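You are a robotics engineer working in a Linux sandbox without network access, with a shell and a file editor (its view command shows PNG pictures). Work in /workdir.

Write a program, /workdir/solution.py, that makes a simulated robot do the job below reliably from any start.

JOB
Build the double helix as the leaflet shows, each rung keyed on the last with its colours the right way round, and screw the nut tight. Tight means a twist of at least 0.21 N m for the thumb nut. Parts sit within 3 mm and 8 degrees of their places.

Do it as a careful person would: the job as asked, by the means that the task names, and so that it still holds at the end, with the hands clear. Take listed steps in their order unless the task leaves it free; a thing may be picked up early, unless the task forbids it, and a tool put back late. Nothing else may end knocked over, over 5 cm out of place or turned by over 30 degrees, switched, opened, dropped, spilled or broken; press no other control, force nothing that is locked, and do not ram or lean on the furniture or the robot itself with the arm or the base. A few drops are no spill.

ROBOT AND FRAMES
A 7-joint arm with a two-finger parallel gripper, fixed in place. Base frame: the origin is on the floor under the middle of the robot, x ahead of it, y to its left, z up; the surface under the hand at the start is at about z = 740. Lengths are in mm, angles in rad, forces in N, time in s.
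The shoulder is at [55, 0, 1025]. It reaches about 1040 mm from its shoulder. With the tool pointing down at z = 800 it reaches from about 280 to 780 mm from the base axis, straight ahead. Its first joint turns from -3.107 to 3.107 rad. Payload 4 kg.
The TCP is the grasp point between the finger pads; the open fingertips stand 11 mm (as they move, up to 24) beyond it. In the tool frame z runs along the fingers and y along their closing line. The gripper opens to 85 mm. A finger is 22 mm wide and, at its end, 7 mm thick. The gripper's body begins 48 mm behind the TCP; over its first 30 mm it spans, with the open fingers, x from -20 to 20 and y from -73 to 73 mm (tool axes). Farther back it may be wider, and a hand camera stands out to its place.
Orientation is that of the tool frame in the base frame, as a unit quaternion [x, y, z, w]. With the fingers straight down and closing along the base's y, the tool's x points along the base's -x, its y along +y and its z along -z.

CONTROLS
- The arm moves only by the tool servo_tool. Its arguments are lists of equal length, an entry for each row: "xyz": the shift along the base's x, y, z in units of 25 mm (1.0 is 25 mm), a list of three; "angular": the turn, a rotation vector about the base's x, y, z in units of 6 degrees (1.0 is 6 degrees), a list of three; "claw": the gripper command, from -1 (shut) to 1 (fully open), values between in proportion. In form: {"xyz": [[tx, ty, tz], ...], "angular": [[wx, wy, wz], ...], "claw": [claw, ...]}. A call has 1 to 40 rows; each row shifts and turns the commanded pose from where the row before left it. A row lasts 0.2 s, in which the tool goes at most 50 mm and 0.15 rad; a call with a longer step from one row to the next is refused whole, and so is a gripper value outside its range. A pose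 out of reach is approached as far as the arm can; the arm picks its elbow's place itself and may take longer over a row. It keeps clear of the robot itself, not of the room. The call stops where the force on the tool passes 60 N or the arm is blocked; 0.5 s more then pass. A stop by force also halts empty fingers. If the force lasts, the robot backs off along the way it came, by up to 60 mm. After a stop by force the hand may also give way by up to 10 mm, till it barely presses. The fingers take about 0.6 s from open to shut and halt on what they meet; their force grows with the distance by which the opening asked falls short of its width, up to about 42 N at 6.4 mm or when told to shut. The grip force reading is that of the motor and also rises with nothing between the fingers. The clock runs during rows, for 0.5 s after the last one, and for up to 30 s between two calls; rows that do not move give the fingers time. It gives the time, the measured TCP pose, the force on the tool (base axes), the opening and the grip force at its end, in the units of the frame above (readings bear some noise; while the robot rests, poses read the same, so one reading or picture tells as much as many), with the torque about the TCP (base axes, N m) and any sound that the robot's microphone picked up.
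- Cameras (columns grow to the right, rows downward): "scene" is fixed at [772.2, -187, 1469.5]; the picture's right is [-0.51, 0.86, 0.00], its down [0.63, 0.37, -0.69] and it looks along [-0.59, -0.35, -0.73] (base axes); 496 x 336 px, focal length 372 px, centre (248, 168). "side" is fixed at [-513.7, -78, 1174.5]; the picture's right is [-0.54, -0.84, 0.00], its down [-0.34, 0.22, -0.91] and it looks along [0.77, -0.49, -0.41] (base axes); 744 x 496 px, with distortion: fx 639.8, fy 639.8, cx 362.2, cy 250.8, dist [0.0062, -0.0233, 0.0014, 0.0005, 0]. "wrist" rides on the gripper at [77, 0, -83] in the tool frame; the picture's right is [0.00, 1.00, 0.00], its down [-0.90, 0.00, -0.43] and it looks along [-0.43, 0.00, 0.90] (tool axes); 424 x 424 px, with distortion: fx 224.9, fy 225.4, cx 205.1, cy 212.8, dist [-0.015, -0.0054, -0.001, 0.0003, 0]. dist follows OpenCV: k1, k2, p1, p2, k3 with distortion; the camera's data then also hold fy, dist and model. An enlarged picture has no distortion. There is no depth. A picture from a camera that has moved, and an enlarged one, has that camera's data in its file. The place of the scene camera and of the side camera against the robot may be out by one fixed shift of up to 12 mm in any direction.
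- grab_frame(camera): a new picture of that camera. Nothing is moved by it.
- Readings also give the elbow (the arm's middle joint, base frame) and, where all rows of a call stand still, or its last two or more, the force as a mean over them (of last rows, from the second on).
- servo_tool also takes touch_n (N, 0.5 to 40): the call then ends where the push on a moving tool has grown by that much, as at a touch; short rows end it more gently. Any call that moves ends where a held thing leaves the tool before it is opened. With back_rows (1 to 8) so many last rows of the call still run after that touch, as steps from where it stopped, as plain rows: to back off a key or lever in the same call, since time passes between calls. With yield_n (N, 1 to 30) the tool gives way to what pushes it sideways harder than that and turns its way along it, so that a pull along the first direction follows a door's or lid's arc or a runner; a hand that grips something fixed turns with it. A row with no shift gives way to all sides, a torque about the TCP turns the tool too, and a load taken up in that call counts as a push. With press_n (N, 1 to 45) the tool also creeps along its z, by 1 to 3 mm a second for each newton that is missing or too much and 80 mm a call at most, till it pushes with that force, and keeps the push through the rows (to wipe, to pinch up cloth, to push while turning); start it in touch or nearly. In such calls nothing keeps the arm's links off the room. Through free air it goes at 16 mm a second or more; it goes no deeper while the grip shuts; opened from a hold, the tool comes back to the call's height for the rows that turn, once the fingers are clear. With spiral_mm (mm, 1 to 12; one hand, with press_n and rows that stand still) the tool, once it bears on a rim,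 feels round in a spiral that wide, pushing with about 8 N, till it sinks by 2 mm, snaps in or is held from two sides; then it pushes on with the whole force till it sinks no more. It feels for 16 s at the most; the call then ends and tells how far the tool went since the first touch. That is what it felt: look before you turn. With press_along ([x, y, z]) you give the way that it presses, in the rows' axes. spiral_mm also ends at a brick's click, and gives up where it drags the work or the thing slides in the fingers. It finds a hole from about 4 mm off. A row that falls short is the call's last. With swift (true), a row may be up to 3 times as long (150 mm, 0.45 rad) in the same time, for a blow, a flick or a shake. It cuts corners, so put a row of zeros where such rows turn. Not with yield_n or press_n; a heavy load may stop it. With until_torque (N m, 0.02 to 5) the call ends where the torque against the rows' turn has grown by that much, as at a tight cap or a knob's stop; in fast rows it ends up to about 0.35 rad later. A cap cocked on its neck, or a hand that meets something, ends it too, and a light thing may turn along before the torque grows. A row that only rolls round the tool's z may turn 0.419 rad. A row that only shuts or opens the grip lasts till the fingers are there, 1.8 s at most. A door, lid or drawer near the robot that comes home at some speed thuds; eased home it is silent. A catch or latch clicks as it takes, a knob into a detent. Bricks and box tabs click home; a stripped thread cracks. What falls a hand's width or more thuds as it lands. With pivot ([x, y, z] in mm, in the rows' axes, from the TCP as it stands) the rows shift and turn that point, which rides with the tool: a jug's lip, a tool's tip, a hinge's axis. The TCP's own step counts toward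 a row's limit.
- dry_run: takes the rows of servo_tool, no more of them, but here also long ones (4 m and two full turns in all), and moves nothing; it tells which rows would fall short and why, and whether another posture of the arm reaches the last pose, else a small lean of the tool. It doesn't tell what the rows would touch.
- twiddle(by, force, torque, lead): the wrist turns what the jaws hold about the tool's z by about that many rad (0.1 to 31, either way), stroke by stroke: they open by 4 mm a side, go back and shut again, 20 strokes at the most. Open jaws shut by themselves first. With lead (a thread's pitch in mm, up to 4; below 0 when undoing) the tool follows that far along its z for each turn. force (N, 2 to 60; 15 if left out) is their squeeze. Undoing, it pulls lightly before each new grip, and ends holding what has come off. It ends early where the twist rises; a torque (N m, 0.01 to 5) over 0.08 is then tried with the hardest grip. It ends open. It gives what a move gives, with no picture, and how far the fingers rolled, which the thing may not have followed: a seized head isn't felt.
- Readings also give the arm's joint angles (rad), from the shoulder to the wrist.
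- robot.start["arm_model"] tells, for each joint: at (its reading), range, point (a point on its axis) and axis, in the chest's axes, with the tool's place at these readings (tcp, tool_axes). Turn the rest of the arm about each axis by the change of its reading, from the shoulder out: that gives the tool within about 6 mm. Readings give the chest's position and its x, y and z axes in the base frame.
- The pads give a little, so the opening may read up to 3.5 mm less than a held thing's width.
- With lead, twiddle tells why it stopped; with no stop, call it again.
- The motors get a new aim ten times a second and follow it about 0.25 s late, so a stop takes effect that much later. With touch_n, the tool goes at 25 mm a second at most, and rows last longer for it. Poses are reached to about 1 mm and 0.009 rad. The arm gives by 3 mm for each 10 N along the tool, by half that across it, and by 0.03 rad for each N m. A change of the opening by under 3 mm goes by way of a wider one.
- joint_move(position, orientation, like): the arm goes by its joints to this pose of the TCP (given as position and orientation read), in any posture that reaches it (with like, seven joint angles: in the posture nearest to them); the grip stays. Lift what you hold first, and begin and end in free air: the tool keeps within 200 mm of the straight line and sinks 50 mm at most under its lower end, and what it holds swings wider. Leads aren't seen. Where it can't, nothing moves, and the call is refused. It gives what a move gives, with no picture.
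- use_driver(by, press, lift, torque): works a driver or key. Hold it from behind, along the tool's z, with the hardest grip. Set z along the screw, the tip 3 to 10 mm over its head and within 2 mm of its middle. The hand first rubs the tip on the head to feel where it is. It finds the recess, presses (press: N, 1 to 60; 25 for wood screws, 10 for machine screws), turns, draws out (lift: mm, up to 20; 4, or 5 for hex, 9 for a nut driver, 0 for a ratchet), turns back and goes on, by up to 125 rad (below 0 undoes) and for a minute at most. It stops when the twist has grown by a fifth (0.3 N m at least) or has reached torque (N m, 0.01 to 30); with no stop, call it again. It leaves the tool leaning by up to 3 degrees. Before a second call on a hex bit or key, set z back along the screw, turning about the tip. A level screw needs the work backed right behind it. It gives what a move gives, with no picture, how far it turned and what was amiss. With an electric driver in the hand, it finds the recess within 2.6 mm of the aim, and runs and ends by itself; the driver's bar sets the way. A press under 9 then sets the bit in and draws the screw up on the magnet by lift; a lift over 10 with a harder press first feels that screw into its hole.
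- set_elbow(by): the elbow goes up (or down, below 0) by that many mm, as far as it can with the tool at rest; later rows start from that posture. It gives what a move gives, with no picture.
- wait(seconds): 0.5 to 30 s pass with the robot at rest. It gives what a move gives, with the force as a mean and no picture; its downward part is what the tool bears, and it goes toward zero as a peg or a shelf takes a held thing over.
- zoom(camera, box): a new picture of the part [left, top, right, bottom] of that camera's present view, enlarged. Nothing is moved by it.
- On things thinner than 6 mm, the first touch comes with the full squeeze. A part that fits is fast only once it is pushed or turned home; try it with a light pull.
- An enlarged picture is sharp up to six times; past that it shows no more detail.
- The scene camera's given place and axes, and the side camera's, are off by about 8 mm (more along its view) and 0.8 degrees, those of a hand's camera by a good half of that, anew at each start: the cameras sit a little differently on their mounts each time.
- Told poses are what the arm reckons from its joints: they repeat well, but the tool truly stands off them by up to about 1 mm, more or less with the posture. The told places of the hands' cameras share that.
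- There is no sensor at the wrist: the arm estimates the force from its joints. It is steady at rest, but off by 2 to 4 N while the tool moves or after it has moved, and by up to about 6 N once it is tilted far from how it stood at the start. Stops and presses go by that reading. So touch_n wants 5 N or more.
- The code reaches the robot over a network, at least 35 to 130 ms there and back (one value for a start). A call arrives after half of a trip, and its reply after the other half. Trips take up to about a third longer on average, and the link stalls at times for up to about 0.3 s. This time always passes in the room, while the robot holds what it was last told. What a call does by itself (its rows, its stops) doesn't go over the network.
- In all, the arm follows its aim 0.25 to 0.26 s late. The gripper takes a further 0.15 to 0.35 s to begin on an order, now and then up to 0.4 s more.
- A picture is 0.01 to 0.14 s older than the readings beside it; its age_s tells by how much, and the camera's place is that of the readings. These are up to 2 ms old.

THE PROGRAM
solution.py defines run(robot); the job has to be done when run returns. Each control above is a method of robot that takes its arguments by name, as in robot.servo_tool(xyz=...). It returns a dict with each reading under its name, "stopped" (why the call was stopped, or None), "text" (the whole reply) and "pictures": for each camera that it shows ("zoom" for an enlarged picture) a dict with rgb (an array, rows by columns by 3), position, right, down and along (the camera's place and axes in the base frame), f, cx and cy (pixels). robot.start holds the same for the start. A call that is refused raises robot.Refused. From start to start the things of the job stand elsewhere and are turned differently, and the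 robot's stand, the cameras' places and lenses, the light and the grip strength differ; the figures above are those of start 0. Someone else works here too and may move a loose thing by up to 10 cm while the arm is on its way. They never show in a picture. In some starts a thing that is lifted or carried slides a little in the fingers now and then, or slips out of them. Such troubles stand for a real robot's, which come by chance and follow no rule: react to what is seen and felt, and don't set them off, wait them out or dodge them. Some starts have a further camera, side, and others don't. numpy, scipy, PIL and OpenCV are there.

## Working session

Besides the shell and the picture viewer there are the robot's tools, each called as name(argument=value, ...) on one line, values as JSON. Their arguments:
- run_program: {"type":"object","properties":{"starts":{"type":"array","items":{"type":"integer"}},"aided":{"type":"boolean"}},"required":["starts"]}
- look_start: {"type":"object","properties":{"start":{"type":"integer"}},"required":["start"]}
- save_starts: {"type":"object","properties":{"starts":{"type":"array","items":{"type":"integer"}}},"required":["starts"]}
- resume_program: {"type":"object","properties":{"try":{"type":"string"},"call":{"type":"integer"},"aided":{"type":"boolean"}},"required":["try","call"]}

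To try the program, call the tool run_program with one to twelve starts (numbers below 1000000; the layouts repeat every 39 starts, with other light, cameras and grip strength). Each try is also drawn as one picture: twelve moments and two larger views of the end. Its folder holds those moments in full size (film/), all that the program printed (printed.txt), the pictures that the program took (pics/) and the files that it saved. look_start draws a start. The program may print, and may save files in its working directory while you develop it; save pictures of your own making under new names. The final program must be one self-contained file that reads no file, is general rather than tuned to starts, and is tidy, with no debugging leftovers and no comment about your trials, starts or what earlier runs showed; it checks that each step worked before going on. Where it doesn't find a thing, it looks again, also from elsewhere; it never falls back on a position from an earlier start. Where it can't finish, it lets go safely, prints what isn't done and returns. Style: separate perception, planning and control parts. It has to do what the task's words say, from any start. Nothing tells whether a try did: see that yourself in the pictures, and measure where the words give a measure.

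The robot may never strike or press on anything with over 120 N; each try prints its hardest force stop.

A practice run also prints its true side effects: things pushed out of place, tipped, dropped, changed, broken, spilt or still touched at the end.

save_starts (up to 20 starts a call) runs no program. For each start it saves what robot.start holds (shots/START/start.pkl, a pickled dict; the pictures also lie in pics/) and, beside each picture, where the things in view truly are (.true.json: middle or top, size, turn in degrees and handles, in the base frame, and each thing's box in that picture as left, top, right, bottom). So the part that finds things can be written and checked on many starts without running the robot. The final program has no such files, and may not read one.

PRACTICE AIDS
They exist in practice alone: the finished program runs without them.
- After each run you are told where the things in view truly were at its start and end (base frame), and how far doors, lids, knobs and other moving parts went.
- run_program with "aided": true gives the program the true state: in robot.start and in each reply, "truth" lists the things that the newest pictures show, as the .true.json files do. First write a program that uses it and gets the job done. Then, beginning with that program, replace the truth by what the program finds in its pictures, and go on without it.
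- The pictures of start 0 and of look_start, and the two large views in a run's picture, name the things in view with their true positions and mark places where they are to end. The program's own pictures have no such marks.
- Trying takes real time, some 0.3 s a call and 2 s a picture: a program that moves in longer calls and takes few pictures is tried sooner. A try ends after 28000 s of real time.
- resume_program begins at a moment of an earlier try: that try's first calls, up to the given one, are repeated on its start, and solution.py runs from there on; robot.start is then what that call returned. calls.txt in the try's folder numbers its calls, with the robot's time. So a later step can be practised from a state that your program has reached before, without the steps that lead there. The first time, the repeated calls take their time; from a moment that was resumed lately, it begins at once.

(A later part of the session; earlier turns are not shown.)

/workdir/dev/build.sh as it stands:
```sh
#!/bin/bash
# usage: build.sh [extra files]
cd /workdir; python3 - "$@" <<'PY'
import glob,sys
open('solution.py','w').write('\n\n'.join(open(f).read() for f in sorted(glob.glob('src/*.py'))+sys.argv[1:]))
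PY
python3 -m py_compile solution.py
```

```bash
cd /workdir && cat src/g_plan.py
```

```text
# --------------------------------------------------------------------------
# Planning: grips, reach, clearance and routes
# --------------------------------------------------------------------------

LEAN = np.radians(20)       # keeps the hand's body off the rod down to the lowest seat
MOST_LEAN = np.radians(65)  # of the hand over the table
RUNG_OPENING = 30.0
NUT_OPENING = 48.0
LETTING_GO = 7.0            # how far the fingers open where they are close to the table
HOVER = 55.0                # height over a grip from which the hand looks and sets out


def tool_axes(yaw, lean=0.0):
    """Fingers down and the camera toward `yaw`; the hand's body leans that way by `lean`."""
    return turn(UP * yaw) @ turn((0, lean, 0)) @ DOWNWARD


def rung_grip(lean=LEAN):
    """The tool's pose on a rung's +x arm, between the hub and the purple ball."""
    axes = tool_axes(0, lean)
    tips = np.array([28 - 9 * lean, 0, 2.5 + 11 * abs(np.sin(lean))])
    return Pose(tips - fingertip(ARM_WIDTH) * axes[:, 2], axes)


def nut_grip(yaw, lean=0.0):
    """The tool's pose on the nut, with the pads' middle line through the middle of the knob."""
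    axes = tool_axes(yaw, lean)
    beyond = (9.0 - 11 * abs(np.sin(lean))) / np.cos(lean)
    return Pose(UP * 12 - (fingertip(NUT_WIDTH) - beyond) * axes[:, 2], axes)


class Reach:
    """What the arm can do with its elbow up."""

    def __init__(self, start):
        model = start["arm_model"]
        chest = Pose(start["chest position"], np.array(start["chest axes"]).T)
        joints = chest(model["point"])
        self.shoulder = np.array([*joints[0, :2], joints[1, 2]])
        self.upper, self.fore, self.hand = (
            np.linalg.norm(a - b) for a, b in ((joints[3], joints[1]), (joints[5], joints[3]),
                                               (chest(model["tcp"]), joints[5])))
        self.longest, self.facing = self.upper + self.fore, chest.yaw

    def wrist(self, pose):
        return pose.p - self.hand * pose.R[:, 2] - self.shoulder

    def posture(self, pose):
        """Shoulder to wrist distance, the wrist's bend (all of it, and the part along the arm) and its roll."""
        wrist = self.wrist(pose)
        span = np.linalg.norm(wrist)
        corner = np.arccos(np.clip((span ** 2 + self.fore ** 2 - self.upper ** 2) / (2 * span * self.fore), -1, 1))
        pitch = np.arcsin(wrist[2] / span) - corner
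        out = heading(bearing(wrist))
        forearm = out * np.cos(pitch) + UP * np.sin(pitch)
        axis = np.cross(forearm, pose.R[:, 2])
        roll = np.arctan2(axis @ pose.R[:, 0], -axis @ pose.R[:, 1])
        return span, np.arccos(forearm @ pose.R[:, 2]), axis @ np.cross(UP, out), roll

    def easy_joints(self, pose):
        """Joint angles like those with which the arm holds that pose with its elbow up."""
        return [wrap(bearing(self.wrist(pose)) - self.facing), 0.3, 0.0, 1.5, 0.0, 1.2, self.posture(pose)[3]]

    def strain(self, pose):
        """Zero in comfort, rising toward the joints' ends, infinite beyond them."""
        span, bend, forward, roll = self.posture(pose)
        margins = np.array([(self.longest - 7 - span) / 40, (span - 275) / 50, (1.95 - bend) / 0.15,
                            (forward - 0.1) / 0.25])
        if margins.min() < 0:
            return np.inf
        return float((np.maximum(1 - margins, 0) ** 2).sum() + 0.7 * max(abs(roll) - 2.9, 0) / 0.25)

    def within(self, pose):
        """The pose, moved toward or away from the shoulder until the arm has some room left."""
        wrist = self.wrist(pose)
        radius = np.hypot(wrist[0], wrist[1])
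        near, far = (np.sqrt(max(span ** 2 - wrist[2] ** 2, 200.0 ** 2)) for span in (285, self.longest - 14))

        def at(r):
            return pose.shifted(heading(bearing(wrist)) * (r - radius))

        def overbent(r):
            return self.posture(at(r))[1] - 1.88

        best = np.clip(radius, near, far)
        return at(brentq(overbent, near, best, xtol=0.5) if overbent(near) < 0 < overbent(best) else best)

    def swing(self, a, roll, b):
        """The turn about the vertical from a to b that keeps the last joint (now at `roll`) in its range."""
        here, there = bearing(self.wrist(a)), bearing(self.wrist(b))
        target = self.posture(b)[3]
        return (wrap(there - here) + target + wrap(b.yaw - there - target)
                - roll - wrap(a.yaw - here - roll))


def hand_body(opening, load=None):
    """Spheres that enclose the hand and its load, in the tool frame."""
    half, tip = opening / 2, fingertip(opening)
    spheres = [(0, 0, z, 42) for z in (-115, -150, -190, -230)] + [(0, 0, -300, 55)]
    spheres += [(-38, 0, -92, 20), (-38, 0, -112, 20), (79, 0, -93, 24), (52, 0, -115, 14)]
    for s in (-1, 1):
        spheres += [(x, s * (half + 4), z, 7) for x in (-5, 5) for z in (tip - 6, tip - 16, tip - 26)]
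        spheres += [(x, s * (half + y), tip - z, 11) for x in (-8, 8) for y, z in ((8, 37), (21, 47), (29, 62))]
        spheres += [(0, s * (43 + 0.25 * half), -62, 22), (0, s * 20, -72, 28), (58, s * 25, -150, 28)]
    if load is not None:
        spheres += [(*load((x, 0, 12)), 16) for x in (-50, -25, 0, 25, 50)]
    return Cluster(spheres)


def rung_body():
    spheres = [(*(11 * heading(i * np.pi / 6) + UP * z), 3) for i in range(12) for z in (3, 14)]
    for end in (Pose(), HALF_TURN):
        spheres += [(*end((x, 0, 10.5)), 7.5) for x in (6, 20, 30, 40, 50)]
        spheres += [(*end(PURPLE_BALL), 6), (*end((46, 21.5, 22)), 3.5), (*end(8.5 * heading(TWIST) + UP * 16), 5)]
    return Cluster(spheres)


RUNG_BODY, RUNG_BOX = rung_body(), Block.box((-58, -22, 0), (58, 22, 25))
NUT_BODY = Cluster([(*(r * heading(i * np.pi / 6) + UP * z), 3) for i in range(12) for r, z in ((8.5, 3), (13, 8), (13, 16))]
                   + [(0, 0, 9.5, 9.5)])
LEAFLET_BODY = leaflet_body(5)


class Thing:
    """A loose part: the nut, or a rung, whose kind is the colour of its +x arm.

    A part counts as fallen unless it lies upright and flat on the table.
    """

    def __init__(self, kind, pose, fallen=False):
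        self.kind, self.pose, self.fallen = kind, pose, fallen
        if kind == "nut":
            self.name, self.ends, self.model = "nut", ["nut"], FALLEN_NUT if fallen else NUT
            self.body, self.bounds, self.spine, self.opening = NUT_BODY, NUT_BODY, [(0, 0, 10)], NUT_OPENING
        else:
            self.name, self.ends = f"{kind} and {PARTNER[kind]} rung", [kind, PARTNER[kind]]
            self.model, self.body, self.bounds = FALLEN_RUNG if fallen else RUNG, RUNG_BODY, RUNG_BOX
            self.spine, self.opening = [(x, 0, 10) for x in range(-44, 45, 22)], RUNG_OPENING

    @property
    def middle(self):
        return self.pose(UP * 10)

    def by_arm(self, kind):
        """The part's pose with x along the arm of that colour."""
        return self.pose if kind == self.kind else self.pose @ HALF_TURN

    def width(self, load):
        """What the fingers open by when the part lies in them like that."""
        return NUT_WIDTH if self.kind == "nut" else ARM_WIDTH if abs(load.R[1, 1]) > 0.7 else ARM_HEIGHT


def grown(hull, points):
    """The convex hull, on the table, of a hull and further points."""
    return ConvexHull([p[:2] for p in points] + ([] if hull is None else list(hull.points[hull.vertices])))


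def outside(hull, points):
    """How far points lie outside a hull."""
    return (points[:, :2] @ hull.equations[:, :2].T + hull.equations[:, 2]).max(1)


class Scene:
    """What is known of the table."""

    def __init__(self):
        self.table = TABLE_Z
        self.stand = None
        self.levels = 0
        self.leaflet = None
        self.things = []
        self.spread = None
        self.ground = None

    def missing(self):
        """Whether a part that is still needed has not been seen."""
        kinds = [t.kind for t in self.things]
        return "nut" not in kinds or any(
            sum(k in pair for k in kinds) < sum(c in pair for c in STRAND[self.levels:]) for pair in PARTNER.items())

    def correct(self, place, things):
        """Let what was found at a closer look take the place of what was thought to be there."""
        self.things = things + [old for old in self.things if np.linalg.norm((old.middle - place)[:2]) > 10 and all(
            np.linalg.norm(old.middle - new.middle) > 15 for new in things)]

    def mark_ground(self, robot_at):
        """The job's things outline the part of the table that is theirs; with the robot, the room to move in."""
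        self.spread = grown(self.spread, [t.pose.p for t in self.things] + [self.stand(70 * heading(a)) for a in range(6)])
        board = [] if self.leaflet is None else list(self.leaflet(leaflet_point([-210, 210], 150)))
        self.ground = grown(self.spread, [robot_at] + board)

    def obstacles(self, without=(), exact=False):
        """(solid, pose) of the things on the table: their true shapes, or else generous bounds."""
        solids = [(t.body if exact else t.bounds, t.pose) for t in self.things if t not in without]
        if self.leaflet is not None:
            solids.append((LEAFLET_BODY, self.leaflet))
        if self.stand is not None and "stand" not in without:
            solids += [(drum, self.stand) for drum in (Drum(70, 0, 16.3), Drum(15, 0, 35), Drum(5, 0, ROD_TOP + NUT_HEIGHT))]
            if exact:
                solids += [(RUNG_BODY, self.stand @ seat(level)) for level in range(self.levels)]
            elif self.levels:
                solids.append((Drum(59, 0, seat(self.levels).p[2] + 9), self.stand))
        return solids

    def clearance(self, poses, opening, load=None, without=(), exact=False):
        """The least gap between the hand, at each of the poses, and the table with the things on it."""
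        body = hand_body(opening, load)
        points, radii = np.vstack([pose(body.centres) for pose in poses]), np.tile(body.radii, len(poses))
        heights = points[:, 2] - radii - self.table
        gaps = np.full(len(points), 200.0) if "table" in without else heights
        for solid, place in self.obstacles(without, exact):
            gaps = np.minimum(gaps, solid.distance(place.inv()(points)) - radii)
        if self.ground is not None:
            gaps = np.where(heights < 270, np.minimum(gaps, 150 - outside(self.ground, points) - radii), gaps)
        return gaps.reshape(len(poses), -1).min(1)


def pose_cost(scene, reach, poses, opening, without=(), exact=False):
    """How awkward it is to hold these poses: infinite if one is out of reach or touches something."""
    strain = max(reach.strain(pose) for pose in poses)
    if not np.isfinite(strain):
        return np.inf
    gap = scene.clearance(poses, opening, without=(*without, "table"), exact=exact).min()
    return strain + 2 * max(1 - gap / 25, 0) ** 2 if gap > 4 else np.inf


def route(scene, reach, a, roll, b, opening, load=None, without=()):
    """Legs of poses from a to b: up, round the shoulder as low as is clear, and down. None if there is no way."""
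    swing = reach.swing(a, roll, b)
    polar = [(np.linalg.norm(v[:2]), bearing(v)) for v in (a.p - reach.shoulder, b.p - reach.shoulder)]
    arc = wrap(polar[1][1] - polar[0][1])
    level_a, level_b = turn(-UP * a.yaw) @ a.R, turn(-UP * b.yaw) @ b.R
    lean = rotvec(level_b @ level_a.T)
    count = int(max(np.linalg.norm(b.p - a.p) / 20, abs(swing) / 0.1, np.linalg.norm(lean) / 0.1)) + 2

    def across(s, floor, inward):
        radius = polar[0][0] + s * (polar[1][0] - polar[0][0]) - inward * np.sin(np.pi * s)
        p = reach.shoulder + radius * heading(polar[0][1] + s * arc)
        climb = min(1.4 * s, 1) if b.p[2] > a.p[2] else max(1.4 * s - 0.4, 0)
        p[2] = max(floor, a.p[2] + climb * (b.p[2] - a.p[2]))
        return reach.within(Pose(p, turn(UP * (a.yaw + s * swing)) @ turn(s * lean) @ level_a))

    def column(pose, floor):
        rise = floor - pose.p[2]
        return [reach.within(pose.raised(dz)) for dz in np.linspace(0, rise, int(rise / 20) + 2)[1:]] if rise > 0 else []

    ends = scene.clearance([a, b], opening, load, without)
    lowest, best = min(a.p[2], b.p[2]), (-10, None)
    for floor in np.arange(lowest, max(lowest, scene.table + 350) + 1, 30):
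        for inward in (0, 70, 140, -70):
            legs = [column(a, floor), [across(s, floor, inward) for s in np.linspace(0, 1, count)[1:]],
                    column(b, floor)[-2::-1] + [b]]
            poses = [pose for leg in legs for pose in leg]
            away = np.array([[sum(np.multiply(pose.gap(end), (1, 100))) for end in (a, b)] for pose in poses])
            wanted = np.minimum((ends - 6 + 0.1 * away).min(1), 22)
            spare = (scene.clearance(poses, opening, load, without) - wanted).min()
            if spare >= 0:
                return legs
            best = max(best, (spare, legs), key=lambda way: way[0])
    return best[1]


def stretches(scene, legs, opening, load):
    """A route as (watch, poses) pairs. Where a stand that was moved could be met, they are short and to be watched."""
    poses = [pose for leg in legs for pose in leg + leg[-1:]]
    runs, body = [(False, [])], hand_body(opening, load)
    for pose in poses:
        watch, run = runs[-1]
        exposed = scene.stand is not None and (
            Drum(115, 0, ROD_TOP - 10).distance((scene.stand.inv() @ pose)(body.centres)) < body.radii).any()
        if exposed and (not watch or np.linalg.norm(pose.p - run[0].p) > 100):
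            runs.append((True, []))
        runs[-1][1].append(pose)
    return [(watch, run) for watch, run in runs if run]


# --------------------------------------------------------------------------
# Planning: which part next, and by which end
# --------------------------------------------------------------------------

RUNG_GRIP = rung_grip()
LOOK = 45.0                 # height of a held part over the rod's tip when the stand is measured
DETOUR = 6.0                # the cost of putting a part down and taking it anew

Way = collections.namedtuple("Way", "cost kind grip opening")   # kind: the end that is held; grip: the tool's pose


def pick_cost(scene, reach, thing, grip, opening=None):
    return pose_cost(scene, reach, [grip, reach.within(grip.raised(HOVER))], opening or thing.opening, (thing,))


def ways_to_take(reach, thing, colour):
    """Ways to take a part that lies upright; one that does not suit the rod costs a detour."""
    if thing.kind == "nut":
        grips = [(lean, thing.pose @ nut_grip(flat, lean))
                 for flat in np.radians(np.arange(15, 360, 30)) for lean in (0, -0.2, -0.4, -0.55)]
        return [Way(0.1 * abs(reach.posture(grip)[3]) + (DETOUR - lean) * (lean < 0), "nut", grip, NUT_OPENING)
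                for lean, grip in grips]
    return [Way(0, colour, thing.by_arm(colour) @ RUNG_GRIP, RUNG_OPENING)] + [
        Way(DETOUR + abs(lean - LEAN) + 0.5 * k, kind, thing.by_arm(kind) @ rung_grip(lean) @ roll, RUNG_OPENING)
        for kind in thing.ends for lean in (LEAN, 0, -LEAN) for k, roll in enumerate((Pose(), HALF_TURN))]


def short_of(thing, grip, distance):
    """A pose on the hand's way to a grip: from above, or along the fingers for a fallen part."""
    return grip.shifted(distance * (-grip.R[:, 2] if thing.fallen else UP))


def awkward_cost(scene, reach, thing, grip, opening):
    """The cost of a grip that may come very close to the table and may even brush other things."""
    poses = [short_of(thing, grip, d) for d in (0, 12, 30)] + [reach.within(short_of(thing, grip, HOVER))]
    height = grip.p[2] - scene.table - hand_body(opening).extent(-grip.R[2])
    gap = scene.clearance(poses, opening, without=(thing, "table"), exact=True).min()
    if height < 0 or gap < -3:
        return np.inf
    return max(reach.strain(pose) for pose in poses) + max(1 - min(gap, height) / 6, 0) + max(-gap, 0)


def awkward_ways(thing):
    """Ways to take a fallen or hemmed-in part from any side; the cheapest lets it be set down the most upright."""
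    if thing.kind == "nut":
        holds = [Pose(UP * 12, tool_axes(flat, lean)) @ Pose(UP * (5 - fingertip(NUT_WIDTH)))
                 for flat in np.radians(np.arange(15, 180, 30)) for lean in np.radians(np.arange(0, 360, 15))]
    else:
        holds = [rung_grip(lean) for lean in (LEAN, 0, -LEAN)]
        holds += [rolled(np.pi) @ rung_grip(lean) for lean in (0, LEAN, 0.7, 0.85, 1.0)]
        holds += [rolled(side * np.pi / 2) @ rung_grip(lean).shifted((2, 0, 3))
                  for side, lean in ((-1, 0), (1, 0), (1, LEAN), (1, 0.7))]
    ways = []
    for kind, hold, roll, shallow in itertools.product(thing.ends, holds, (Pose(), HALF_TURN), (0, 2.5, 5)):
        hold = hold @ roll @ Pose(-UP * shallow)
        grip, load = thing.by_arm(kind) @ hold, hold.inv()
        if grip.R[2, 2] < -0.45 and abs(grip.R[2, 1]) < 0.75:
            cost = 1.5 * DETOUR + 4 * set_down(thing, load).slant + 0.5 * grip.tilt + 0.04 * shallow ** 2
            ways += [Way(cost + 0.5 * k, kind, grip, thing.width(load) + room) for k, room in enumerate((14, 6))]
    return ways


def set_down(part, load, steepest=MOST_LEAN):
    """The pose over a spot in which to let a held part go: as upright as it gets before the hand meets the table.

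    From there it drops onto its underside, or at least onto the next side on the way to it.
    """
    leans, sides = (a.ravel() for a in np.meshgrid(np.arange(0, steepest, 0.05), np.radians(np.arange(0, 360, 15))))
    downs = np.vstack([-load.R[:, 2], np.c_[np.sin(leans) * np.cos(sides), np.sin(leans) * np.sin(sides), np.cos(leans)]])
    ups = -downs @ load.R
    depths = part.body.extent(-ups)
    drops = np.maximum(hand_body(part.width(load) + LETTING_GO).extent(downs) - downs @ load.p - depths, 0)
    slants = np.arccos(np.clip(ups[:, 2], -1, 1))
    barred = (drops > 5) | (depths + 10 * ups[:, 2] > 40) | (downs[:, 2] < np.cos(steepest))
    best = np.argmin(slants + 0.02 * drops + 10 * barred)
    axes = turn(unit(np.cross(ups[best], UP)) * slants[best])
    axes = turn(-UP * bearing(axes[:, 0])) @ axes
    return Pose(UP * (depths[best] + drops[best]) - axes[:, 2] * (10, 10, 0), axes)


def lined_up(reach, thing, way, tool):
    """Whether the tool, at that pose, can go straight on to take the part that way."""
    return reach.within(short_of(thing, way.grip, HOVER)).near(tool, 25, 0.3)


def best_grip(scene, reach, thing, colour, tool=None):
    """The cheapest of the ways to take a part, best by its arm of that colour; its cost is infinite if none works.

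    With the tool's pose given, the ways for which it is lined up are preferred.
    """

    def cheapest(ways, cost_of):
        best = Way(np.inf, None, None, None)
        if tool is not None:
            ways = [way._replace(cost=way.cost + 1.5 * (not lined_up(reach, thing, way, tool))) for way in ways]
        for way in sorted(ways, key=lambda way: way.cost):
            if way.cost < best.cost:
                cost = way.cost + cost_of(scene, reach, thing, way.grip, way.opening)
                best = way._replace(cost=cost) if cost < best.cost else best
        return best

    best = cheapest([] if thing.fallen else ways_to_take(reach, thing, colour), pick_cost)
    return best if best.grip is not None else cheapest(awkward_ways(thing), awkward_cost)


def fit_for_rod(part, load):
    """Whether a part lies in the fingers well enough to be carried to its place on the rod."""
    tool = load.inv()
    if part.kind == "nut":
        return load.tilt < 0.05 and np.linalg.norm(load(UP * 12)[:2]) < 1.5 and load.p[2] < 32
    x, _, z = tool(UP * 18) - RUNG_GRIP(UP * 18)
    return abs(x) < 5 and -3.5 < z < 6 and tool.tilt > LEAN - 0.06 and tool.gap(RUNG_GRIP)[1] < 0.2


def carry_cost(scene, reach, place):
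    """How awkward it is to carry a rung by its +x arm between the rod's tip and that place."""
    low = place @ RUNG_GRIP
    high = low.raised(scene.stand.p[2] + ROD_TOP + 12 - place.p[2])
    return pose_cost(scene, reach, [low, low.raised(45), high], 24, ("stand",))


def thread_cost(scene, reach, level, colour):
    return carry_cost(scene, reach, scene.stand @ strand_end(level, colour))


def work_cost(scene, reach):
    """How awkward the worst of the remaining parts is to put on, with the stand where it is."""
    bare = copy.copy(scene)
    bare.things = []
    nut = nut_grip(bearing(scene.stand.p - reach.shoulder)).shifted(scene.stand(UP * (ROD_TOP + 12)))
    return max([reach.strain(nut)] + [min(thread_cost(bare, reach, level, colour) for colour in (own, PARTNER[own]))
                                      for level, own in enumerate(STRAND) if level >= scene.levels])


def stand_is_workable(scene, reach):
    return work_cost(scene, reach) < 1.5 and reach.posture(
        nut_grip(0).shifted(scene.stand(UP * (ROD_TOP + 12))))[0] < reach.longest - 12


def stand_place(scene, reach):
    """The nearest place for the stand at which the hand can work on it, best with nothing in the way."""
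    trial, options = copy.copy(scene), []
    inward = bearing(reach.shoulder - scene.stand.p)
    for distance in range(12, 121, 12):
        for side in np.radians(np.arange(0, 360, 30)):
            margin = scene.stand.shifted((distance - 6) * heading(inward + side))
            trial.stand = margin
            if outside(scene.spread, margin.p[None])[0] < -30 and stand_is_workable(trial, reach):
                place = scene.stand.shifted(distance * heading(inward + side))
                crowd = sum(np.linalg.norm((t.pose(t.spine) - place.p)[:, :2], axis=1).min() < 92 for t in scene.things)
                options.append((crowd + distance / 20 + 0.1 * abs(wrap(side)), place))
        if options and distance >= 36:
            break
    return min(options, key=lambda option: option[0], default=(0, None))[1]


def rod_grip(scene, reach, shift):
    """The tool's pose on the rod for sliding the stand by `shift`, or None.

    So that the stand does not tip, the grip is low, and best with the fingers closing along the way.
    """
    height = min(seat(scene.levels).p[2] + 30, ROD_TOP - 3)

    def cost(grip):
        poses = [reach.within(grip @ Pose(-UP * 45)), grip, grip.shifted(shift)]
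        tipping = height / 100 * abs(heading(grip.yaw) @ unit(shift))
        return tipping + pose_cost(scene, reach, poses, RUNG_OPENING, ("stand",))

    best = min((Pose(scene.stand(UP * height), tool_axes(yaw, 0.65)) @ Pose(-UP * 14)
                for yaw in np.radians(np.arange(0, 360, 15))), key=cost)
    return best if np.isfinite(cost(best)) else None


def choose_rung(scene, reach):
    """The rung for the next level and the arm to carry it by, or None.

    The rungs are shared out over all open levels, so that few have to be put down in between.
    """
    rungs = [t for t in scene.things if t.kind != "nut" and not t.fallen]
    costs, ways = np.full((len(STRAND) - scene.levels, len(rungs)), 1e4), {}
    later = copy.copy(scene)
    for i, own in enumerate(STRAND[scene.levels:]):
        later.levels = scene.levels + i
        for colour in (own, PARTNER[own]):
            threading = thread_cost(later, reach, later.levels, colour)
            for j, rung in enumerate(rungs):
                if colour not in rung.ends or np.isinf(threading):
                    continue
                if i == 0:
                    cost = 1.2 * (threading + best_grip(scene, reach, rung, colour).cost)
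                else:
                    cost = threading + min(pick_cost(later, reach, rung, rung.by_arm(colour) @ RUNG_GRIP), 1.5 * DETOUR)
                if cost < costs[i, j]:
                    costs[i, j], ways[i, j] = cost, (rung, colour)
    costs[0] -= 1e4 * (costs[0] < 1e4)
    chosen = dict(zip(*linear_sum_assignment(costs)))
    return ways.get((0, chosen.get(0)))


def choose_fallen(scene, reach):
    """The fallen part that is easiest to set upright, or None."""
    costs = {thing: best_grip(scene, reach, thing, thing.kind).cost for thing in scene.things if thing.fallen}
    return min((thing for thing in costs if np.isfinite(costs[thing])), key=costs.get, default=None)


def in_the_way(scene, reach):
    """A part that can be taken and another that it alone keeps the hand from, or None."""
    free = [t for t in scene.things if best_grip(scene, reach, t, t.kind).grip is not None]
    trial = copy.copy(scene)
    for blocker, thing in itertools.product(free, [t for t in scene.things if t not in free]):
        trial.things = [t for t in scene.things if t is not blocker]
        if best_grip(trial, reach, thing, thing.kind).grip is not None:
            return blocker, thing
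    return None


def free_spot(scene, reach, thing, release, again, near, keep_off=()):
    """A bare place for a part, close to `near`, where it can be let go and taken again (tool poses over the place)."""
    ticks = np.arange(-500, 501, 20.0)
    places = np.array([(scene.stand.p[0] + x, scene.stand.p[1] + y, scene.table) for x in ticks for y in ticks])
    places = places[outside(scene.spread, places) < -10]
    radius = np.linalg.norm((places - reach.shoulder)[:, :2], axis=1)
    effort = np.linalg.norm(places - near, axis=1) / 300 + np.maximum(np.abs(radius - 520) - 70, 0) / 50
    solids = scene.obstacles((thing,)) + list(keep_off)
    options = []
    for yaw in np.arange(0, 2 * np.pi, np.pi / 6):
        points = (places[:, None] + Pose.flat((0, 0, 0), yaw)(thing.spine)).reshape(-1, 3)
        room = np.min([solid.distance(at.inv()(points)) for solid, at in solids], 0).reshape(len(places), -1).min(1)
        options += [(e + max(60 - r, 0) / 20, Pose.flat(p, yaw)) for e, r, p in zip(effort, room, places) if r > 32]
    best = (np.inf, None)
    for cost, spot in sorted(options, key=lambda o: o[0]):
        if cost >= best[0]:
            break
        path = [spot @ release, reach.within((spot @ release).raised(HOVER))]
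        cost += pose_cost(scene, reach, path, thing.opening, (thing,), exact=True)
        cost += pick_cost(scene, reach, thing, spot @ again) if cost < best[0] else 0
        best = min(best, (cost, spot), key=lambda o: o[0])
    return best[1]


def viewpoints(reach, table, middle, side):
    """Poses for looking over the table: four along an arc, from that side on, then others to fall back on."""
    places = [(0.55, 490, 500, 0), (0, 430, 500, 0.4), (0, 490, 500, 0), (-0.55, 490, 500, 0),
              (-0.3, 660, 420, 0), (0.3, 660, 420, 0), (0.8, 400, 420, 0), (0.25, 380, 420, 0),
              (-0.25, 380, 420, 0), (-0.8, 400, 420, 0), (-1.15, 520, 480, 0), (1.15, 520, 480, 0)]
    return [overlook(reach, reach.shoulder * (1, 1, 0) + radius * heading(middle + side * angle) + UP * table, *how)
            for angle, radius, *how in places]


def overlook(reach, point, height, outward=0.0):
    """A pose with the camera at that height over a point of the table, looking down or by that angle outward."""
    axes = tool_axes(bearing(point - reach.shoulder), -0.35 - outward)
    return reach.within(Pose(point + UP * height - axes @ (77, 0, -83), axes))


def inspection_poses(scene, reach, place):
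    """Poses that show a place of the table from all round."""
    spot = Pose.flat((*place[:2], scene.table), bearing(place - reach.shoulder))
    return [overlook(reach, spot((ahead, aside, 0)), 400)
            for ahead, aside in ((-60, 130), (-60, -130), (90, 0), (70, -190), (70, 190))]


def calibration_poses(reach, stand):
    """Poses over the rod that show the stand from all sides."""
    out = bearing(stand.p - reach.shoulder)
    return [reach.within(Pose(stand.p + heading(out + yaw) * (30 + 20 * lean) + UP * 290, tool_axes(out + yaw, lean)))
            for yaw, lean in ((2.4, 0.35), (1.2, 0), (0, -0.25), (-1.2, 0.1), (-2.4, 0.35))]
```

```bash
cd /workdir && cat src/h_control.py; sed -n 1,280p src/i_job.py
```

```text
# --------------------------------------------------------------------------
# Control: the hand and the cameras
# --------------------------------------------------------------------------

class Hand:
    """Moves the tool. `aim` follows the commanded pose and `pose` the measured one."""

    def __init__(self, robot):
        self.robot, self.claw = robot, 1.0
        self.take(robot.start, anchor=True)

    def take(self, reply, anchor=False):
        self.reply = reply
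        self.pose = Pose(reply["position"], Rotation.from_quat(reply["orientation"]).as_matrix())
        self.opening, joints = reply["opening"], reply["joint angles"]
        self.roll, self.wound_up = joints[6], abs(joints[2]) > 1.2 or joints[5] < 0
        if anchor:
            self.aim = self.pose

    @property
    def pushed(self):
        """Whether the last move ran into something."""
        return "passed its limit" in (self.reply["stopped"] or "") or np.linalg.norm(self.reply["force"]) > 15

    def follow(self, poses, step=40.0, **options):
        """Go through the poses, in rows of at most `step` mm. Tells whether the last one was reached."""
        rows, last = [], self.aim
        for pose in poses:
            shift, spin = pose.p - last.p, rotvec(pose.R @ last.R.T)
            count = int(max(np.linalg.norm(shift) / step, np.linalg.norm(spin) / 0.14)) + 1
            rows += [(shift / count, spin / count)] * count
            last = pose
        for i in range(0, len(rows), 40):
            shifts, spins = (np.array(column) for column in zip(*rows[i:i + 40]))
            for shift, spin in zip(shifts, spins):
                self.aim = Pose(self.aim.p + shift, turn(spin) @ self.aim.R)
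            self.take(self.robot.servo_tool(xyz=(shifts / 25).tolist(), angular=(spins / np.radians(6)).tolist(),
                                            claw=[self.claw] * len(shifts), **options))
            if self.reply["stopped"] or "out of reach" in self.reply["text"]:
                self.aim = self.pose
                return False
            if self.pose.gap(self.aim)[0] > 6:
                return False
        return True

    def go(self, pose, step=25.0):
        return self.follow([pose], step)

    def steer(self, pose, step=10.0):
        """A move through free air; part of what the tool misses by is made up in the next move."""
        reached = self.go(pose, step)
        self.aim = Pose(self.aim.p + 0.6 * (self.pose.p - self.aim.p),
                        turn(0.4 * rotvec(self.pose.R @ self.aim.R.T)) @ self.aim.R)
        return reached

    def feel(self, pose, step, force):
        """A straight move that ends at a touch. Tells whether it got through without one."""
        start = self.aim
        if self.follow([pose], step, touch_n=force):
            return True
        if "row's line" in (self.reply["stopped"] or ""):
            way = pose.p - start.p
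            share = (self.pose.p - start.p) @ way / max(way @ way, 1e-9)
            spin = np.clip(share, 0, 1) * rotvec(pose.R @ start.R.T)
            self.aim = Pose(start.p + share * way, turn(spin) @ start.R)
        return False

    def change_posture(self, joints):
        """Keep the pose, but hold it with joint angles like these."""
        try:
            self.take(self.robot.joint_move(position=self.reply["position"], orientation=self.reply["orientation"],
                                            like=list(map(float, joints))), anchor=True)
        except self.robot.Refused as refusal:
            print(f"The arm keeps its posture: {refusal}")

    def settle(self):
        self.take(self.robot.wait(seconds=0.6), anchor=True)

    def open_to(self, opening):
        self.claw = float(np.clip(opening / 42.5 - 1, -1, 1))
        still = [[0.0, 0.0, 0.0]] * 2
        self.take(self.robot.servo_tool(xyz=still, angular=still, claw=[self.claw] * 2))

    def shut(self):
        self.open_to(0)

    def twiddle(self, by, torque):
        """Turn the nut; the fingers end open. Tells whether the twist rose to that torque."""
        self.take(self.robot.twiddle(by=by, force=15, torque=torque, lead=np.sign(by) * THREAD_PITCH), anchor=True)
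        self.claw = min(self.opening / 42.5 - 1, 1.0)
        return "torque asked for" in (self.reply["stopped"] or "")


class Eyes:
    """Takes pictures; those of the wrist camera come with the calibrated mount and the fingers' outline."""

    def __init__(self, robot, hand):
        self.robot, self.hand = robot, hand
        self.mount, self.calibrated = Pose(), False
        self.first = View(robot.start["pictures"]["wrist"])
        self.camera = hand.pose.inv() @ self.first.told

    def wrist_view(self, picture, screens):
        fingers = finger_screens(self.hand.opening, 1.0 if self.calibrated else 9.0)
        return View(picture, self.mount, [(fingers, self.hand.pose), *screens])

    def frame(self, camera="wrist", screens=()):
        picture = self.robot.grab_frame(camera=camera)["pictures"][camera]
        return self.wrist_view(picture, screens) if camera == "wrist" else View(picture)

    def close_up(self, points, margin, screens=()):
        """An enlarged picture of the wrist camera around the points, with `margin` mm to spare."""
        local = (self.hand.pose @ self.camera @ self.mount).inv()(np.atleast_2d(points))
        uv, spare = self.first.pixels(local), margin * self.first.f / np.maximum(local[:, 2:], 30)
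        low, high = (uv - spare).min(0), (uv + spare).max(0)
        size = np.array(self.first.rgb.shape[1::-1])
        side = np.clip((high - low).max(), size.max() / 6, size.min())
        corner = np.clip((low + high - side) / 2, 0, size - side)
        box = np.clip([*corner, *(corner + side)], 0, size.max()).round(1).tolist()
        return self.wrist_view(self.robot.zoom(camera="wrist", box=box)["pictures"]["zoom"], screens)
# --------------------------------------------------------------------------
# The job
# --------------------------------------------------------------------------

SNUG, TIGHT = 0.3, 0.38     # N m: the nut is run down to the first twist and checked with the second
ALOFT = 370.0               # the height over the table from which nothing is in the arm's way
MOST_STEPS = 200
MOST_SETBACKS = 12          # in a row, without another part going on


class Setback(Exception):
    """A step did not work out; the message tells what was seen or felt."""


class Builder:
    def __init__(self, robot):
        self.robot = robot
        self.hand = Hand(robot)
        self.eyes = Eyes(robot, self.hand)
        self.reach = Reach(robot.start)
        self.scene = Scene()
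        self.look = Lookout(self.eyes, self.scene)
        self.middle = self.first_glance()
        self.views, self.inspected = [], []  # the last survey's pictures, and its closer looks: (place, things)
        self.doubtful = []                  # places where a part could not be taken
        self.held = self.load = None        # the part in the fingers and its pose in the tool frame
        self.threaded = None                # the kind of a part that may be on the rod, but is not yet proven
        self.stale = True                   # whether the table has to be looked over again
        self.tight = False

    # ---- moving about

    def travel(self, goal):
        """Go to a pose by a clear route. An arm that has wound itself up is set right high over the table."""
        hand = self.hand
        for attempt in range(3):
            if hand.wound_up and attempt:
                self.go_aloft()
            if hand.wound_up and hand.pose.p[2] > self.scene.table + ALOFT:
                hand.change_posture(self.reach.easy_joints(hand.pose))
                trace("unwound", hand)
            load = self.load if self.held is not None and self.held.kind != "nut" else None
            legs = route(self.scene, self.reach, hand.aim, hand.roll, goal, hand.opening, load)
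            if legs is None:
                raise Setback("there is no clear way for the hand")
            arrived = self.pass_along(stretches(self.scene, legs, hand.opening, load))
            hand.settle()
            trace("travel", arrived, hand, self.reach.posture(goal))
            self.check_grip()
            if arrived:
                return
        raise Setback("the hand did not get where it was sent")

    def pass_along(self, runs):
        """Follow a route with an eye on the stand; back out if it has been moved or the hand meets something."""
        hand, passed = self.hand, [self.hand.pose]
        for watch, poses in runs:
            if watch and self.look.stand_has_moved():
                self.go_aloft()
                raise Setback("the stand has been moved")
            passed += poses
            if not hand.follow(poses):
                if not hand.pushed:
                    return False
                here = np.argmin([pose.gap(hand.pose)[0] for pose in passed])
                hand.follow(passed[:here][::-1][:4], 20)
                self.go_aloft()
                raise Setback("the hand met something on its way")
        return True

    def go_aloft(self):
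        self.rise(max(self.scene.table + ALOFT + 20 - self.hand.aim.p[2], 0))

    def rise(self, by):
        self.hand.go(self.reach.within(self.hand.aim.raised(by)))

    # ---- finding things

    def first_glance(self):
        """The bearing of the work from the shoulder, as the fixed camera shows it."""
        view, ahead = self.eyes.frame("scene"), self.hand.pose.p
        found = [(pose, q) for _, pose, q in find_rungs(view, TABLE_Z, ahead, 850)]
        places = [pose.p for pose, q in found + find_stand(view, TABLE_Z, ahead, 850) if q > 0.6] or [ahead]
        facing = bearing(ahead - self.reach.shoulder)
        sides = [wrap(bearing(p - self.reach.shoulder) - facing) for p in places]
        return facing + float(np.mean(np.percentile(sides, (10, 90))))

    def survey(self):
        """Look over the table, from more and more places until nothing is missing."""
        scene, look, hand = self.scene, self.look, self.hand
        side = 1 if wrap(bearing(hand.pose.p - self.reach.shoulder) - self.middle) > 0 else -1
        doubtful = self.doubtful + [t.middle for t in scene.things if t.fallen]
        self.views, self.inspected, stands, nut = [], [], [], None
        for pose in viewpoints(self.reach, scene.table, self.middle, side):
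            self.travel(pose)
            if hand.opening < 80:
                hand.open_to(85)
            view = self.eyes.frame()
            self.views.append(view)
            stands += look.stands(view, view.pose.p, 400)
            nut = nut or look.nut(view, view.pose.p, 400)
            stand, q = max(stands, key=lambda f: f[1], default=(None, 0))
            if q >= SURE and (scene.stand is None or np.linalg.norm(stand.p - scene.stand.p) > 12):
                scene.stand = Pose.flat((*stand.p[:2], scene.table), stand.yaw)
            if len(self.views) >= 4 and scene.stand is not None:
                if len(self.views) == 4 or scene.leaflet is None:
                    look.leaflet([*self.views[1:], self.eyes.frame("scene")])
                scene.things = [nut] if nut else []
                unsure = look.take_stock(self.views)
                if self.eyes.calibrated:
                    self.clear_up(doubtful, unsure + [scene.stand.p])
                if not scene.missing():
                    break
        if scene.stand is None:
            raise Setback("the stand is not to be seen")
        scene.mark_ground(self.reach.shoulder)
        look.begin_watch()
        self.stale, self.doubtful = False, []

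    def clear_up(self, doubtful, unsure):
        """Inspect the places where something went amiss and, while a part is missing, those where it may lie."""
        scene = self.scene
        for place, things in self.inspected:
            scene.correct(place, things)
        for k, place in enumerate(doubtful + unsure):
            settled = [p for p, _ in self.inspected] + [t.middle for _, things in self.inspected for t in things]
            if (k < len(doubtful) or scene.missing()) and all(np.linalg.norm((p - place)[:2]) > 25 for p in settled):
                self.inspected.append((place, self.inspect(place)))

    def inspect(self, place):
        """Look at a place from all round and note what lies there, whichever way up."""
        scene, views = self.scene, []
        for pose in inspection_poses(scene, self.reach, place):
            self.travel(pose)
            views.append(self.eyes.close_up((*place[:2], scene.table + 15), 110, self.look.screens()))
            if len(views) >= 3:
                things = self.look.from_all_round(views, place)
                scene.correct(place, things)
                if not scene.missing():
                    break
        return things

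    def calibrate(self):
        """Find the wrist camera's true place from views of the stand from all sides."""
        sightings = []
        for pose in calibration_poses(self.reach, self.scene.stand):
            self.travel(pose)
            sightings += filter(None, [self.look.stand()])
        if len(sightings) < 4:
            raise Setback("the stand was not seen from all sides")
        mount, stand, misses = calibrate(sightings, self.scene.stand)
        if max(misses) > 0.7 and len(sightings) > 4:
            del sightings[int(np.argmax(misses))]
            mount, stand, misses = calibrate(sightings, self.scene.stand)
        trace("mount", mount, stand, misses)
        if max(misses) > 0.7:
            raise Setback("the views of the stand do not agree")
        self.eyes.mount, self.eyes.calibrated = mount, True
        self.scene.stand, self.scene.table = stand, stand.p[2]
        for view in self.views:
            view.mount = mount
        self.look.leaflet(self.views[1:])
        self.look.take_stock(self.views)
        self.look.begin_watch()

    # ---- taking and putting down

    def lost_hold(self):
        return self.held is not None and self.hand.opening < self.held.width(self.load) - 6

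    def check_grip(self):
        if self.lost_hold():
            raise Setback(f"the fingers have closed: the {self.held.name} is out of them")

    def measure_load(self):
        self.check_grip()
        load = self.look.held(self.held, self.load)
        if load is None:
            raise Setback(f"the {self.held.name} is not seen in the fingers")
        self.load = load

    def grasp(self, part, grip):
        """Come down on a part that has just been measured, and shut the fingers on it."""
        hand = self.hand
        hand.steer(short_of(part, grip, 28), 20)
        hand.steer(short_of(part, grip, 24))
        if not hand.feel(grip, 6, 10):
            hand.go(short_of(part, hand.aim, 40))
            raise Setback(f"the fingers met something over the {part.name}")
        hand.shut()
        trace("shut", hand)
        load = hand.pose.inv() @ part.pose
        if abs(hand.opening - part.width(load)) > 3.5:
            raise Setback(f"the fingers did not close on the {part.name}")
        self.held, self.load = part, load

    def take(self, thing, colour):
        """Pick a part up from the table; a rung, if it can be, by its arm of that colour."""
        scene, reach, hand = self.scene, self.reach, self.hand
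        self.doubtful, way = [thing.middle], best_grip(scene, reach, thing, colour)
        for _ in range(3):
            if way.grip is None:
                raise Setback(f"there is no way for the hand to take the {thing.name}")
            hand.open_to(way.opening)
            self.travel(reach.within(short_of(thing, way.grip, HOVER)))
            self.look.neighbours(thing.pose.p)
            if not self.look.measure(thing):
                raise Setback(f"the {thing.name} is not as it was seen")
            way = best_grip(scene, reach, thing, colour, hand.pose)
            if way.grip is not None and lined_up(reach, thing, way, hand.pose):
                break
        else:
            raise Setback(f"no way of taking the {thing.name} holds at a closer look")
        if abs(hand.opening - way.opening) > 3:
            hand.open_to(way.opening)
        self.grasp(Thing(way.kind, thing.by_arm(way.kind), thing.fallen), way.grip)
        scene.things, self.doubtful = [t for t in scene.things if t is not thing], []
        hand.go(short_of(thing, way.grip, HOVER if thing.fallen else 30), 10)
        self.measure_load()

    def put_down(self, colour=None, keep_off=()):
        """Lay the held part on a bare place of the table where it can be taken for the rod, by that arm."""
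        hand, part = self.hand, self.held
        again = nut_grip(0) if part.kind == "nut" else part.pose.inv() @ part.by_arm(colour or part.kind) @ RUNG_GRIP
        for lean in np.multiply(MOST_LEAN, (1, 0.7, 0.4)):
            release = set_down(part, self.load, lean) @ self.load.inv()
            spot = free_spot(self.scene, self.reach, part, release, again, hand.pose.p, keep_off)
            if spot is not None:
                break
        else:
            raise Setback(f"there is no room to lay the {part.name} down")
        self.travel(self.reach.within(spot.raised(HOVER) @ release))
        self.load = self.look.held(part, self.load) or self.load
        rest = set_down(part, self.load, lean)
        goal, upright = spot @ rest @ self.load.inv(), rest.slant < 0.1
        hand.steer(goal.raised(35), 25)
        hand.feel(goal.raised(-1.5 * upright), 4, 7)
        self.check_grip()
        trace("put", hand, np.degrees(rest.slant), (spot @ rest).inv() @ hand.pose @ self.load)
        flat = upright and (hand.pose @ self.load).p[2] < self.scene.table + 3
        laid = Thing(part.kind, spot if flat else hand.pose @ self.load, fallen=not flat)
        hand.open_to(part.opening if upright else part.width(self.load) + LETTING_GO)
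        self.scene.things.append(laid)
        self.held, self.stale = None, self.stale or not flat
        hand.go(self.reach.within(short_of(laid, hand.aim, HOVER)), 10 if laid.fallen else 25)

    def free_hand(self):
        """After a setback: take a part that is still held off the rod and lay it down, and come clear."""
        hand = self.hand
        if self.lost_hold():
            self.held = None
        if self.held is not None:
            if self.threaded and self.height() < ROD_TOP + 10:
                if not hand.feel(hand.aim.raised(ROD_TOP + 25 - self.height()), 5, 20):
                    self.check_grip()
                    self.held = None
        if self.held is not None:
            self.threaded = None
            self.put_down()
        elif hand.claw == -1:
            hand.open_to(max(hand.opening + 10, 24))
            self.rise(45)

    # ---- the stand

    def measure_stand(self):
        """Measure the stand from above, with an empty hand."""
        self.hand.open_to(RUNG_OPENING)
        self.travel(calibration_poses(self.reach, self.scene.stand)[2])
        if self.look.stand() is None:
            raise Setback("the stand is not where it was")

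    def shift_stand(self):
        """Slide the stand by its rod to where the hand can work on it, first clearing its way."""
        scene, hand = self.scene, self.hand
        self.measure_stand()
        goal = stand_place(scene, self.reach)
        trace("shift stand", scene.stand, goal)
        if goal is None:
            raise Setback("there is no place for the stand where the hand can work on it")
```

```bash
cd /workdir && sed -n 281,560p src/i_job.py; cat dev/sum.sh
```

```text
        shift = goal.p - scene.stand.p
        way = [(Drum(80, 0, 60), scene.stand.shifted(s * shift)) for s in (0.5, 1)]
        for thing in scene.things:
            if any(solid.distance(at.inv()(thing.pose(thing.spine))).min() < 12 for solid, at in way):
                self.take(thing, thing.kind)
                self.put_down(keep_off=way)
                return
        grip = rod_grip(scene, self.reach, shift)
        if grip is None:
            raise Setback("there is no way for the hand to take the stand")
        self.travel(self.reach.within(grip @ Pose(-UP * 45)))
        hand.steer(grip @ Pose(-UP * 30))
        if not hand.feel(grip, 5, 8):
            raise Setback("the fingers met something at the rod")
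        hand.shut()
        trace("rod", hand)
        if abs(hand.opening - 8) > 3.5:
            raise Setback("the fingers did not close on the rod")
        hand.go(grip.shifted(shift), 3)
        trace("rod there", hand)
        hand.open_to(RUNG_OPENING)
        scene.stand = scene.stand.shifted((hand.pose.p - grip.p) * (1, 1, 0))
        hand.go(hand.aim @ Pose(-UP * 45))
        self.measure_stand()

    def height(self):
        """How high the held part is on the stand."""
        return (self.hand.pose @ self.load).p[2] - self.scene.stand.p[2]

    def over_tip(self, place):
        """Bring the held part just over the rod's tip. `place(z)` is its pose at that height of the stand."""
        hand, scene = self.hand, self.scene
        for _ in range(3):
            before = scene.stand
            self.travel(self.reach.within(place(ROD_TOP + LOOK) @ self.load.inv()))
            self.measure_load()
            if self.look.stand([(self.held.model, hand.pose @ self.load)]) is None:
                raise Setback("the stand is not where it was")
            if scene.stand.gap(before)[0] < 10:
                break
            if not stand_is_workable(scene, self.reach):
                raise Setback("the stand has moved out of the hand's reach")
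        self.threaded = self.held.kind
        for heights in ((22, 12), (7, 3)):
            if not fit_for_rod(self.held, self.load):
                raise Setback(f"the {self.held.name} has slid in the fingers")
            for height in heights:
                hand.steer(place(ROD_TOP + height) @ self.load.inv())
            if height > 3:
                self.measure_load()
        trace("over tip", hand, place(ROD_TOP + 3).inv() @ hand.pose @ self.load)

    def thread(self, place, depth, force):
        """Set the held part on the rod, its underside at least `depth` below the tip."""
        for _ in range(3):
            self.over_tip(place)
            self.hand.feel(place(ROD_TOP - depth - 4) @ self.load.inv(), 3, force)
            self.measure_load()
            trace("threaded", self.hand, self.height())
            if self.height() < ROD_TOP - depth:
                return
            self.hand.go(self.hand.aim.raised(25), 10)
        raise Setback(f"the {self.held.name} does not go onto the rod")

    # ---- the rungs

    def lower_rung(self, place):
        """Carry the rung down the rod until its slot is over the keys below."""
        hand, bottom = self.hand, seat(self.scene.levels).p[2]
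        ease = np.zeros(3)
        for _ in range(5):
            through = hand.feel(place(bottom + 8).shifted(ease) @ self.load.inv(), 5, 14)
            trace("slide", hand, self.height())
            self.measure_load()
            if through:
                break
            ease += np.clip(0.15 * np.array(hand.reply["force"]), -0.6, 0.6) * (1, 1, 0)
            hand.go(place(self.height() + 2).shifted(ease) @ self.load.inv(), 3)
        else:
            raise Setback("the rung sticks on the rod")
        for yaw in (0, 0.05, -0.05, 0.11, -0.11):
            turned = Pose.flat((0, 0, 0), yaw) @ self.load.inv()
            hand.go(place(bottom + 6) @ turned, 3)
            hand.feel(place(bottom - 2) @ turned, 2, 7)
            self.measure_load()
            trace("seat", hand, self.height() - bottom)
            if self.height() < bottom + 1.5:
                return
        raise Setback("the rung does not go down over the keys")

    def make_room(self):
        """Move a part away that keeps the hand from the next rung. One that is missing may be on the rod."""
        pair, colour = in_the_way(self.scene, self.reach), STRAND[self.scene.levels]
        if pair is None:
            self.threaded = colour if self.scene.missing() else None
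            raise Setback(f"no {colour} and {PARTNER[colour]} rung is within reach")
        blocker, thing = pair
        self.take(blocker, blocker.kind)
        self.put_down(keep_off=[(Drum(120, 0, 60), Pose(thing.middle))])

    def add_rung(self):
        scene, level = self.scene, self.scene.levels
        choice = choose_rung(scene, self.reach)
        if choice is None:
            self.make_room()
            return
        rung, colour = choice
        trace("level", level, colour, rung.pose)
        self.take(rung, colour)
        if self.held.kind != colour or not fit_for_rod(self.held, self.load):
            self.put_down(colour)
            return

        def place(z):
            return scene.stand @ Pose.flat(UP * z, strand_end(level, colour).yaw)

        self.thread(place, 8, 10)
        self.lower_rung(place)
        self.leave_rung()

    def leave_rung(self):
        """Let go on the rod. The fingers open only a little, since one of them is close to the rung's peg."""
        self.hand.open_to(ARM_WIDTH + 5)
        self.held = None
        self.hand.go(self.hand.aim.raised(45), 12)

    def find_on_rod(self):
        """The rung of the next level if it is on the rod; looked for from the end it was held by, then the other."""
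        scene, hand = self.scene, self.hand
        for colour in (self.threaded, PARTNER[self.threaded]):
            over = (strand_end(scene.levels, colour) @ RUNG_GRIP).raised(45)
            if (scene.stand @ over).gap(hand.pose)[0] > 12:
                if np.isinf(thread_cost(scene, self.reach, scene.levels, colour)):
                    continue
                self.measure_stand()
                self.travel(scene.stand @ over)
            rung = self.look.on_rod(scene.stand @ strand_end(scene.levels, colour))
            if rung is not None:
                return rung
        self.threaded = None
        raise Setback("no rung is seen in its place on the rod")

    def check_rung(self):
        """Count the rung that went onto the rod if it sits in its place; else set it straight or take it off."""
        scene, hand = self.scene, self.hand
        for tolerance in (0.024, 0.036, 0.08):
            rung = self.find_on_rod()
            ends = [Thing(kind, rung.by_arm(kind)) for kind in rung.ends]
            part = min(ends, key=lambda end: carry_cost(scene, self.reach, end.pose))
            home = scene.stand @ strand_end(scene.levels, part.kind)
            seated = self.threaded in rung.ends and part.pose.near(home, 2, 0.25)
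            if seated and abs(wrap(part.pose.yaw - home.yaw)) < tolerance:
                scene.levels, self.threaded = scene.levels + 1, None
                hand.go(hand.aim.shifted(30 * heading(hand.aim.yaw)))
                return
            hand.open_to(24)
            self.travel((part.pose @ RUNG_GRIP).raised(45))
            self.grasp(part, part.pose @ RUNG_GRIP)
            if not seated:
                break
            self.threaded = part.kind
            self.measure_load()
            hand.go(Pose.flat((hand.pose @ self.load).p, home.yaw) @ self.load.inv(), 3)
            self.leave_rung()
        raise Setback("the rung does not sit in its place")

    # ---- the nut

    def add_nut(self):
        scene, hand = self.scene, self.hand
        nut = next((t for t in scene.things if t.kind == "nut"), None)
        if nut is None:
            self.threaded = "nut"
            raise Setback("the nut is not to be seen on the table")
        self.take(nut, "nut")
        if not fit_for_rod(self.held, self.load):
            self.put_down()
            return
        yaw = bearing(scene.stand.p - self.reach.shoulder) - self.load.inv().yaw
        self.thread(lambda z: Pose.flat(scene.stand.p + UP * z, yaw), 4.5, 6)
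        hand.twiddle(2 * np.pi, SNUG)
        self.held = None

    def screw_nut(self):
        """Run the nut down and tighten it, setting the fingers true to it before each call."""
        scene, hand = self.scene, self.hand
        upright = nut_grip(bearing(scene.stand.p - self.reach.shoulder))
        if hand.pose.gap(Pose(scene.stand(UP * (ROD_TOP + 16)), hand.pose.R))[0] > 12:
            hand.open_to(NUT_OPENING)
            self.travel(self.reach.within(upright.shifted(scene.stand(UP * (ROD_TOP + 25)))))
        last, firm = np.inf, False
        for _ in range(12):
            nut = self.look.nut_on_rod()
            if nut is None:
                self.threaded = None
                raise Setback("the nut is not seen on the rod")
            height = nut.p[2] - scene.stand.p[2]
            seated = height < NUT_SEAT + 0.8
            trace("nut", height, hand)
            if firm and height > last - 0.3 and not seated:
                hand.twiddle(-np.pi / 2, SNUG)
            axes = tool_axes(hand.pose.yaw)
            hand.steer(Pose(nut.p + upright.p, axes), 5)
            check = firm and seated
            firm, last = hand.twiddle(0.5 if check else 12, TIGHT if check else SNUG), height
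            if check and firm:
                self.tight = True
                self.rise(90)
                return
        raise Setback("the nut does not come tight")

    # ---- the whole

    def step(self):
        scene = self.scene
        if self.held is not None or self.hand.claw == -1:
            self.free_hand()
        elif self.threaded == "nut":
            self.screw_nut()
        elif self.threaded:
            self.check_rung()
        elif self.stale:
            self.survey()
        elif not self.eyes.calibrated:
            self.calibrate()
        elif (fallen := choose_fallen(scene, self.reach)) is not None:
            self.take(fallen, fallen.kind)
            self.put_down()
        elif not stand_is_workable(scene, self.reach):
            self.shift_stand()
        elif scene.levels < len(STRAND):
            self.add_rung()
        else:
            self.add_nut()

    def build(self):
        setbacks = 0
        for _ in range(MOST_STEPS):
            levels = self.scene.levels
            try:
                self.step()
            except (Setback, self.robot.Refused) as setback:
                print(f"Setback: {setback}.")
                self.stale, setbacks = True, setbacks + 1
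            setbacks *= self.scene.levels == levels
            if self.tight or setbacks > MOST_SETBACKS:
                break

    def stop(self):
        """Let go safely and come clear."""
        try:
            self.free_hand()
        except (Setback, self.robot.Refused):
            if self.held is not None:
                self.hand.feel(self.hand.aim.raised(self.scene.table + 27 - self.hand.aim.p[2]), 5, 7)
            self.hand.open_to(self.hand.opening + 12)
        self.rise(80)


def run(robot):
    builder = Builder(robot)
    builder.build()
    if builder.tight:
        print("Done: all rungs sit in their places and the nut is tight.")
    else:
        builder.stop()
        print(f"Not done: {len(STRAND) - builder.scene.levels} rungs are not in place and the nut is not tight.")
#!/bin/bash
# usage: sum.sh run-prefix : the notable lines of each try
for f in /workdir/runs/$1*/printed.txt; do echo "== $f"; grep -n "Setback\|!!\|??\|^put\|^mount\|Done\|Not done\|Error\|shift stand" $f | grep -v "torque asked for" | cut -c1-${2:-200}; done
```

```bash
cd /workdir && dev/build.sh dev/dbg.py && tail -5 solution.py
```

```text
    def g(self,*a,**k):
        v=f(self,*a,**k); v.index=NPIC[0]; v.opening=self.hand.opening; NPIC[0]+=1
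        return v
    setattr(Eyes,name,g)
_count('frame'); _count('close_up')
```

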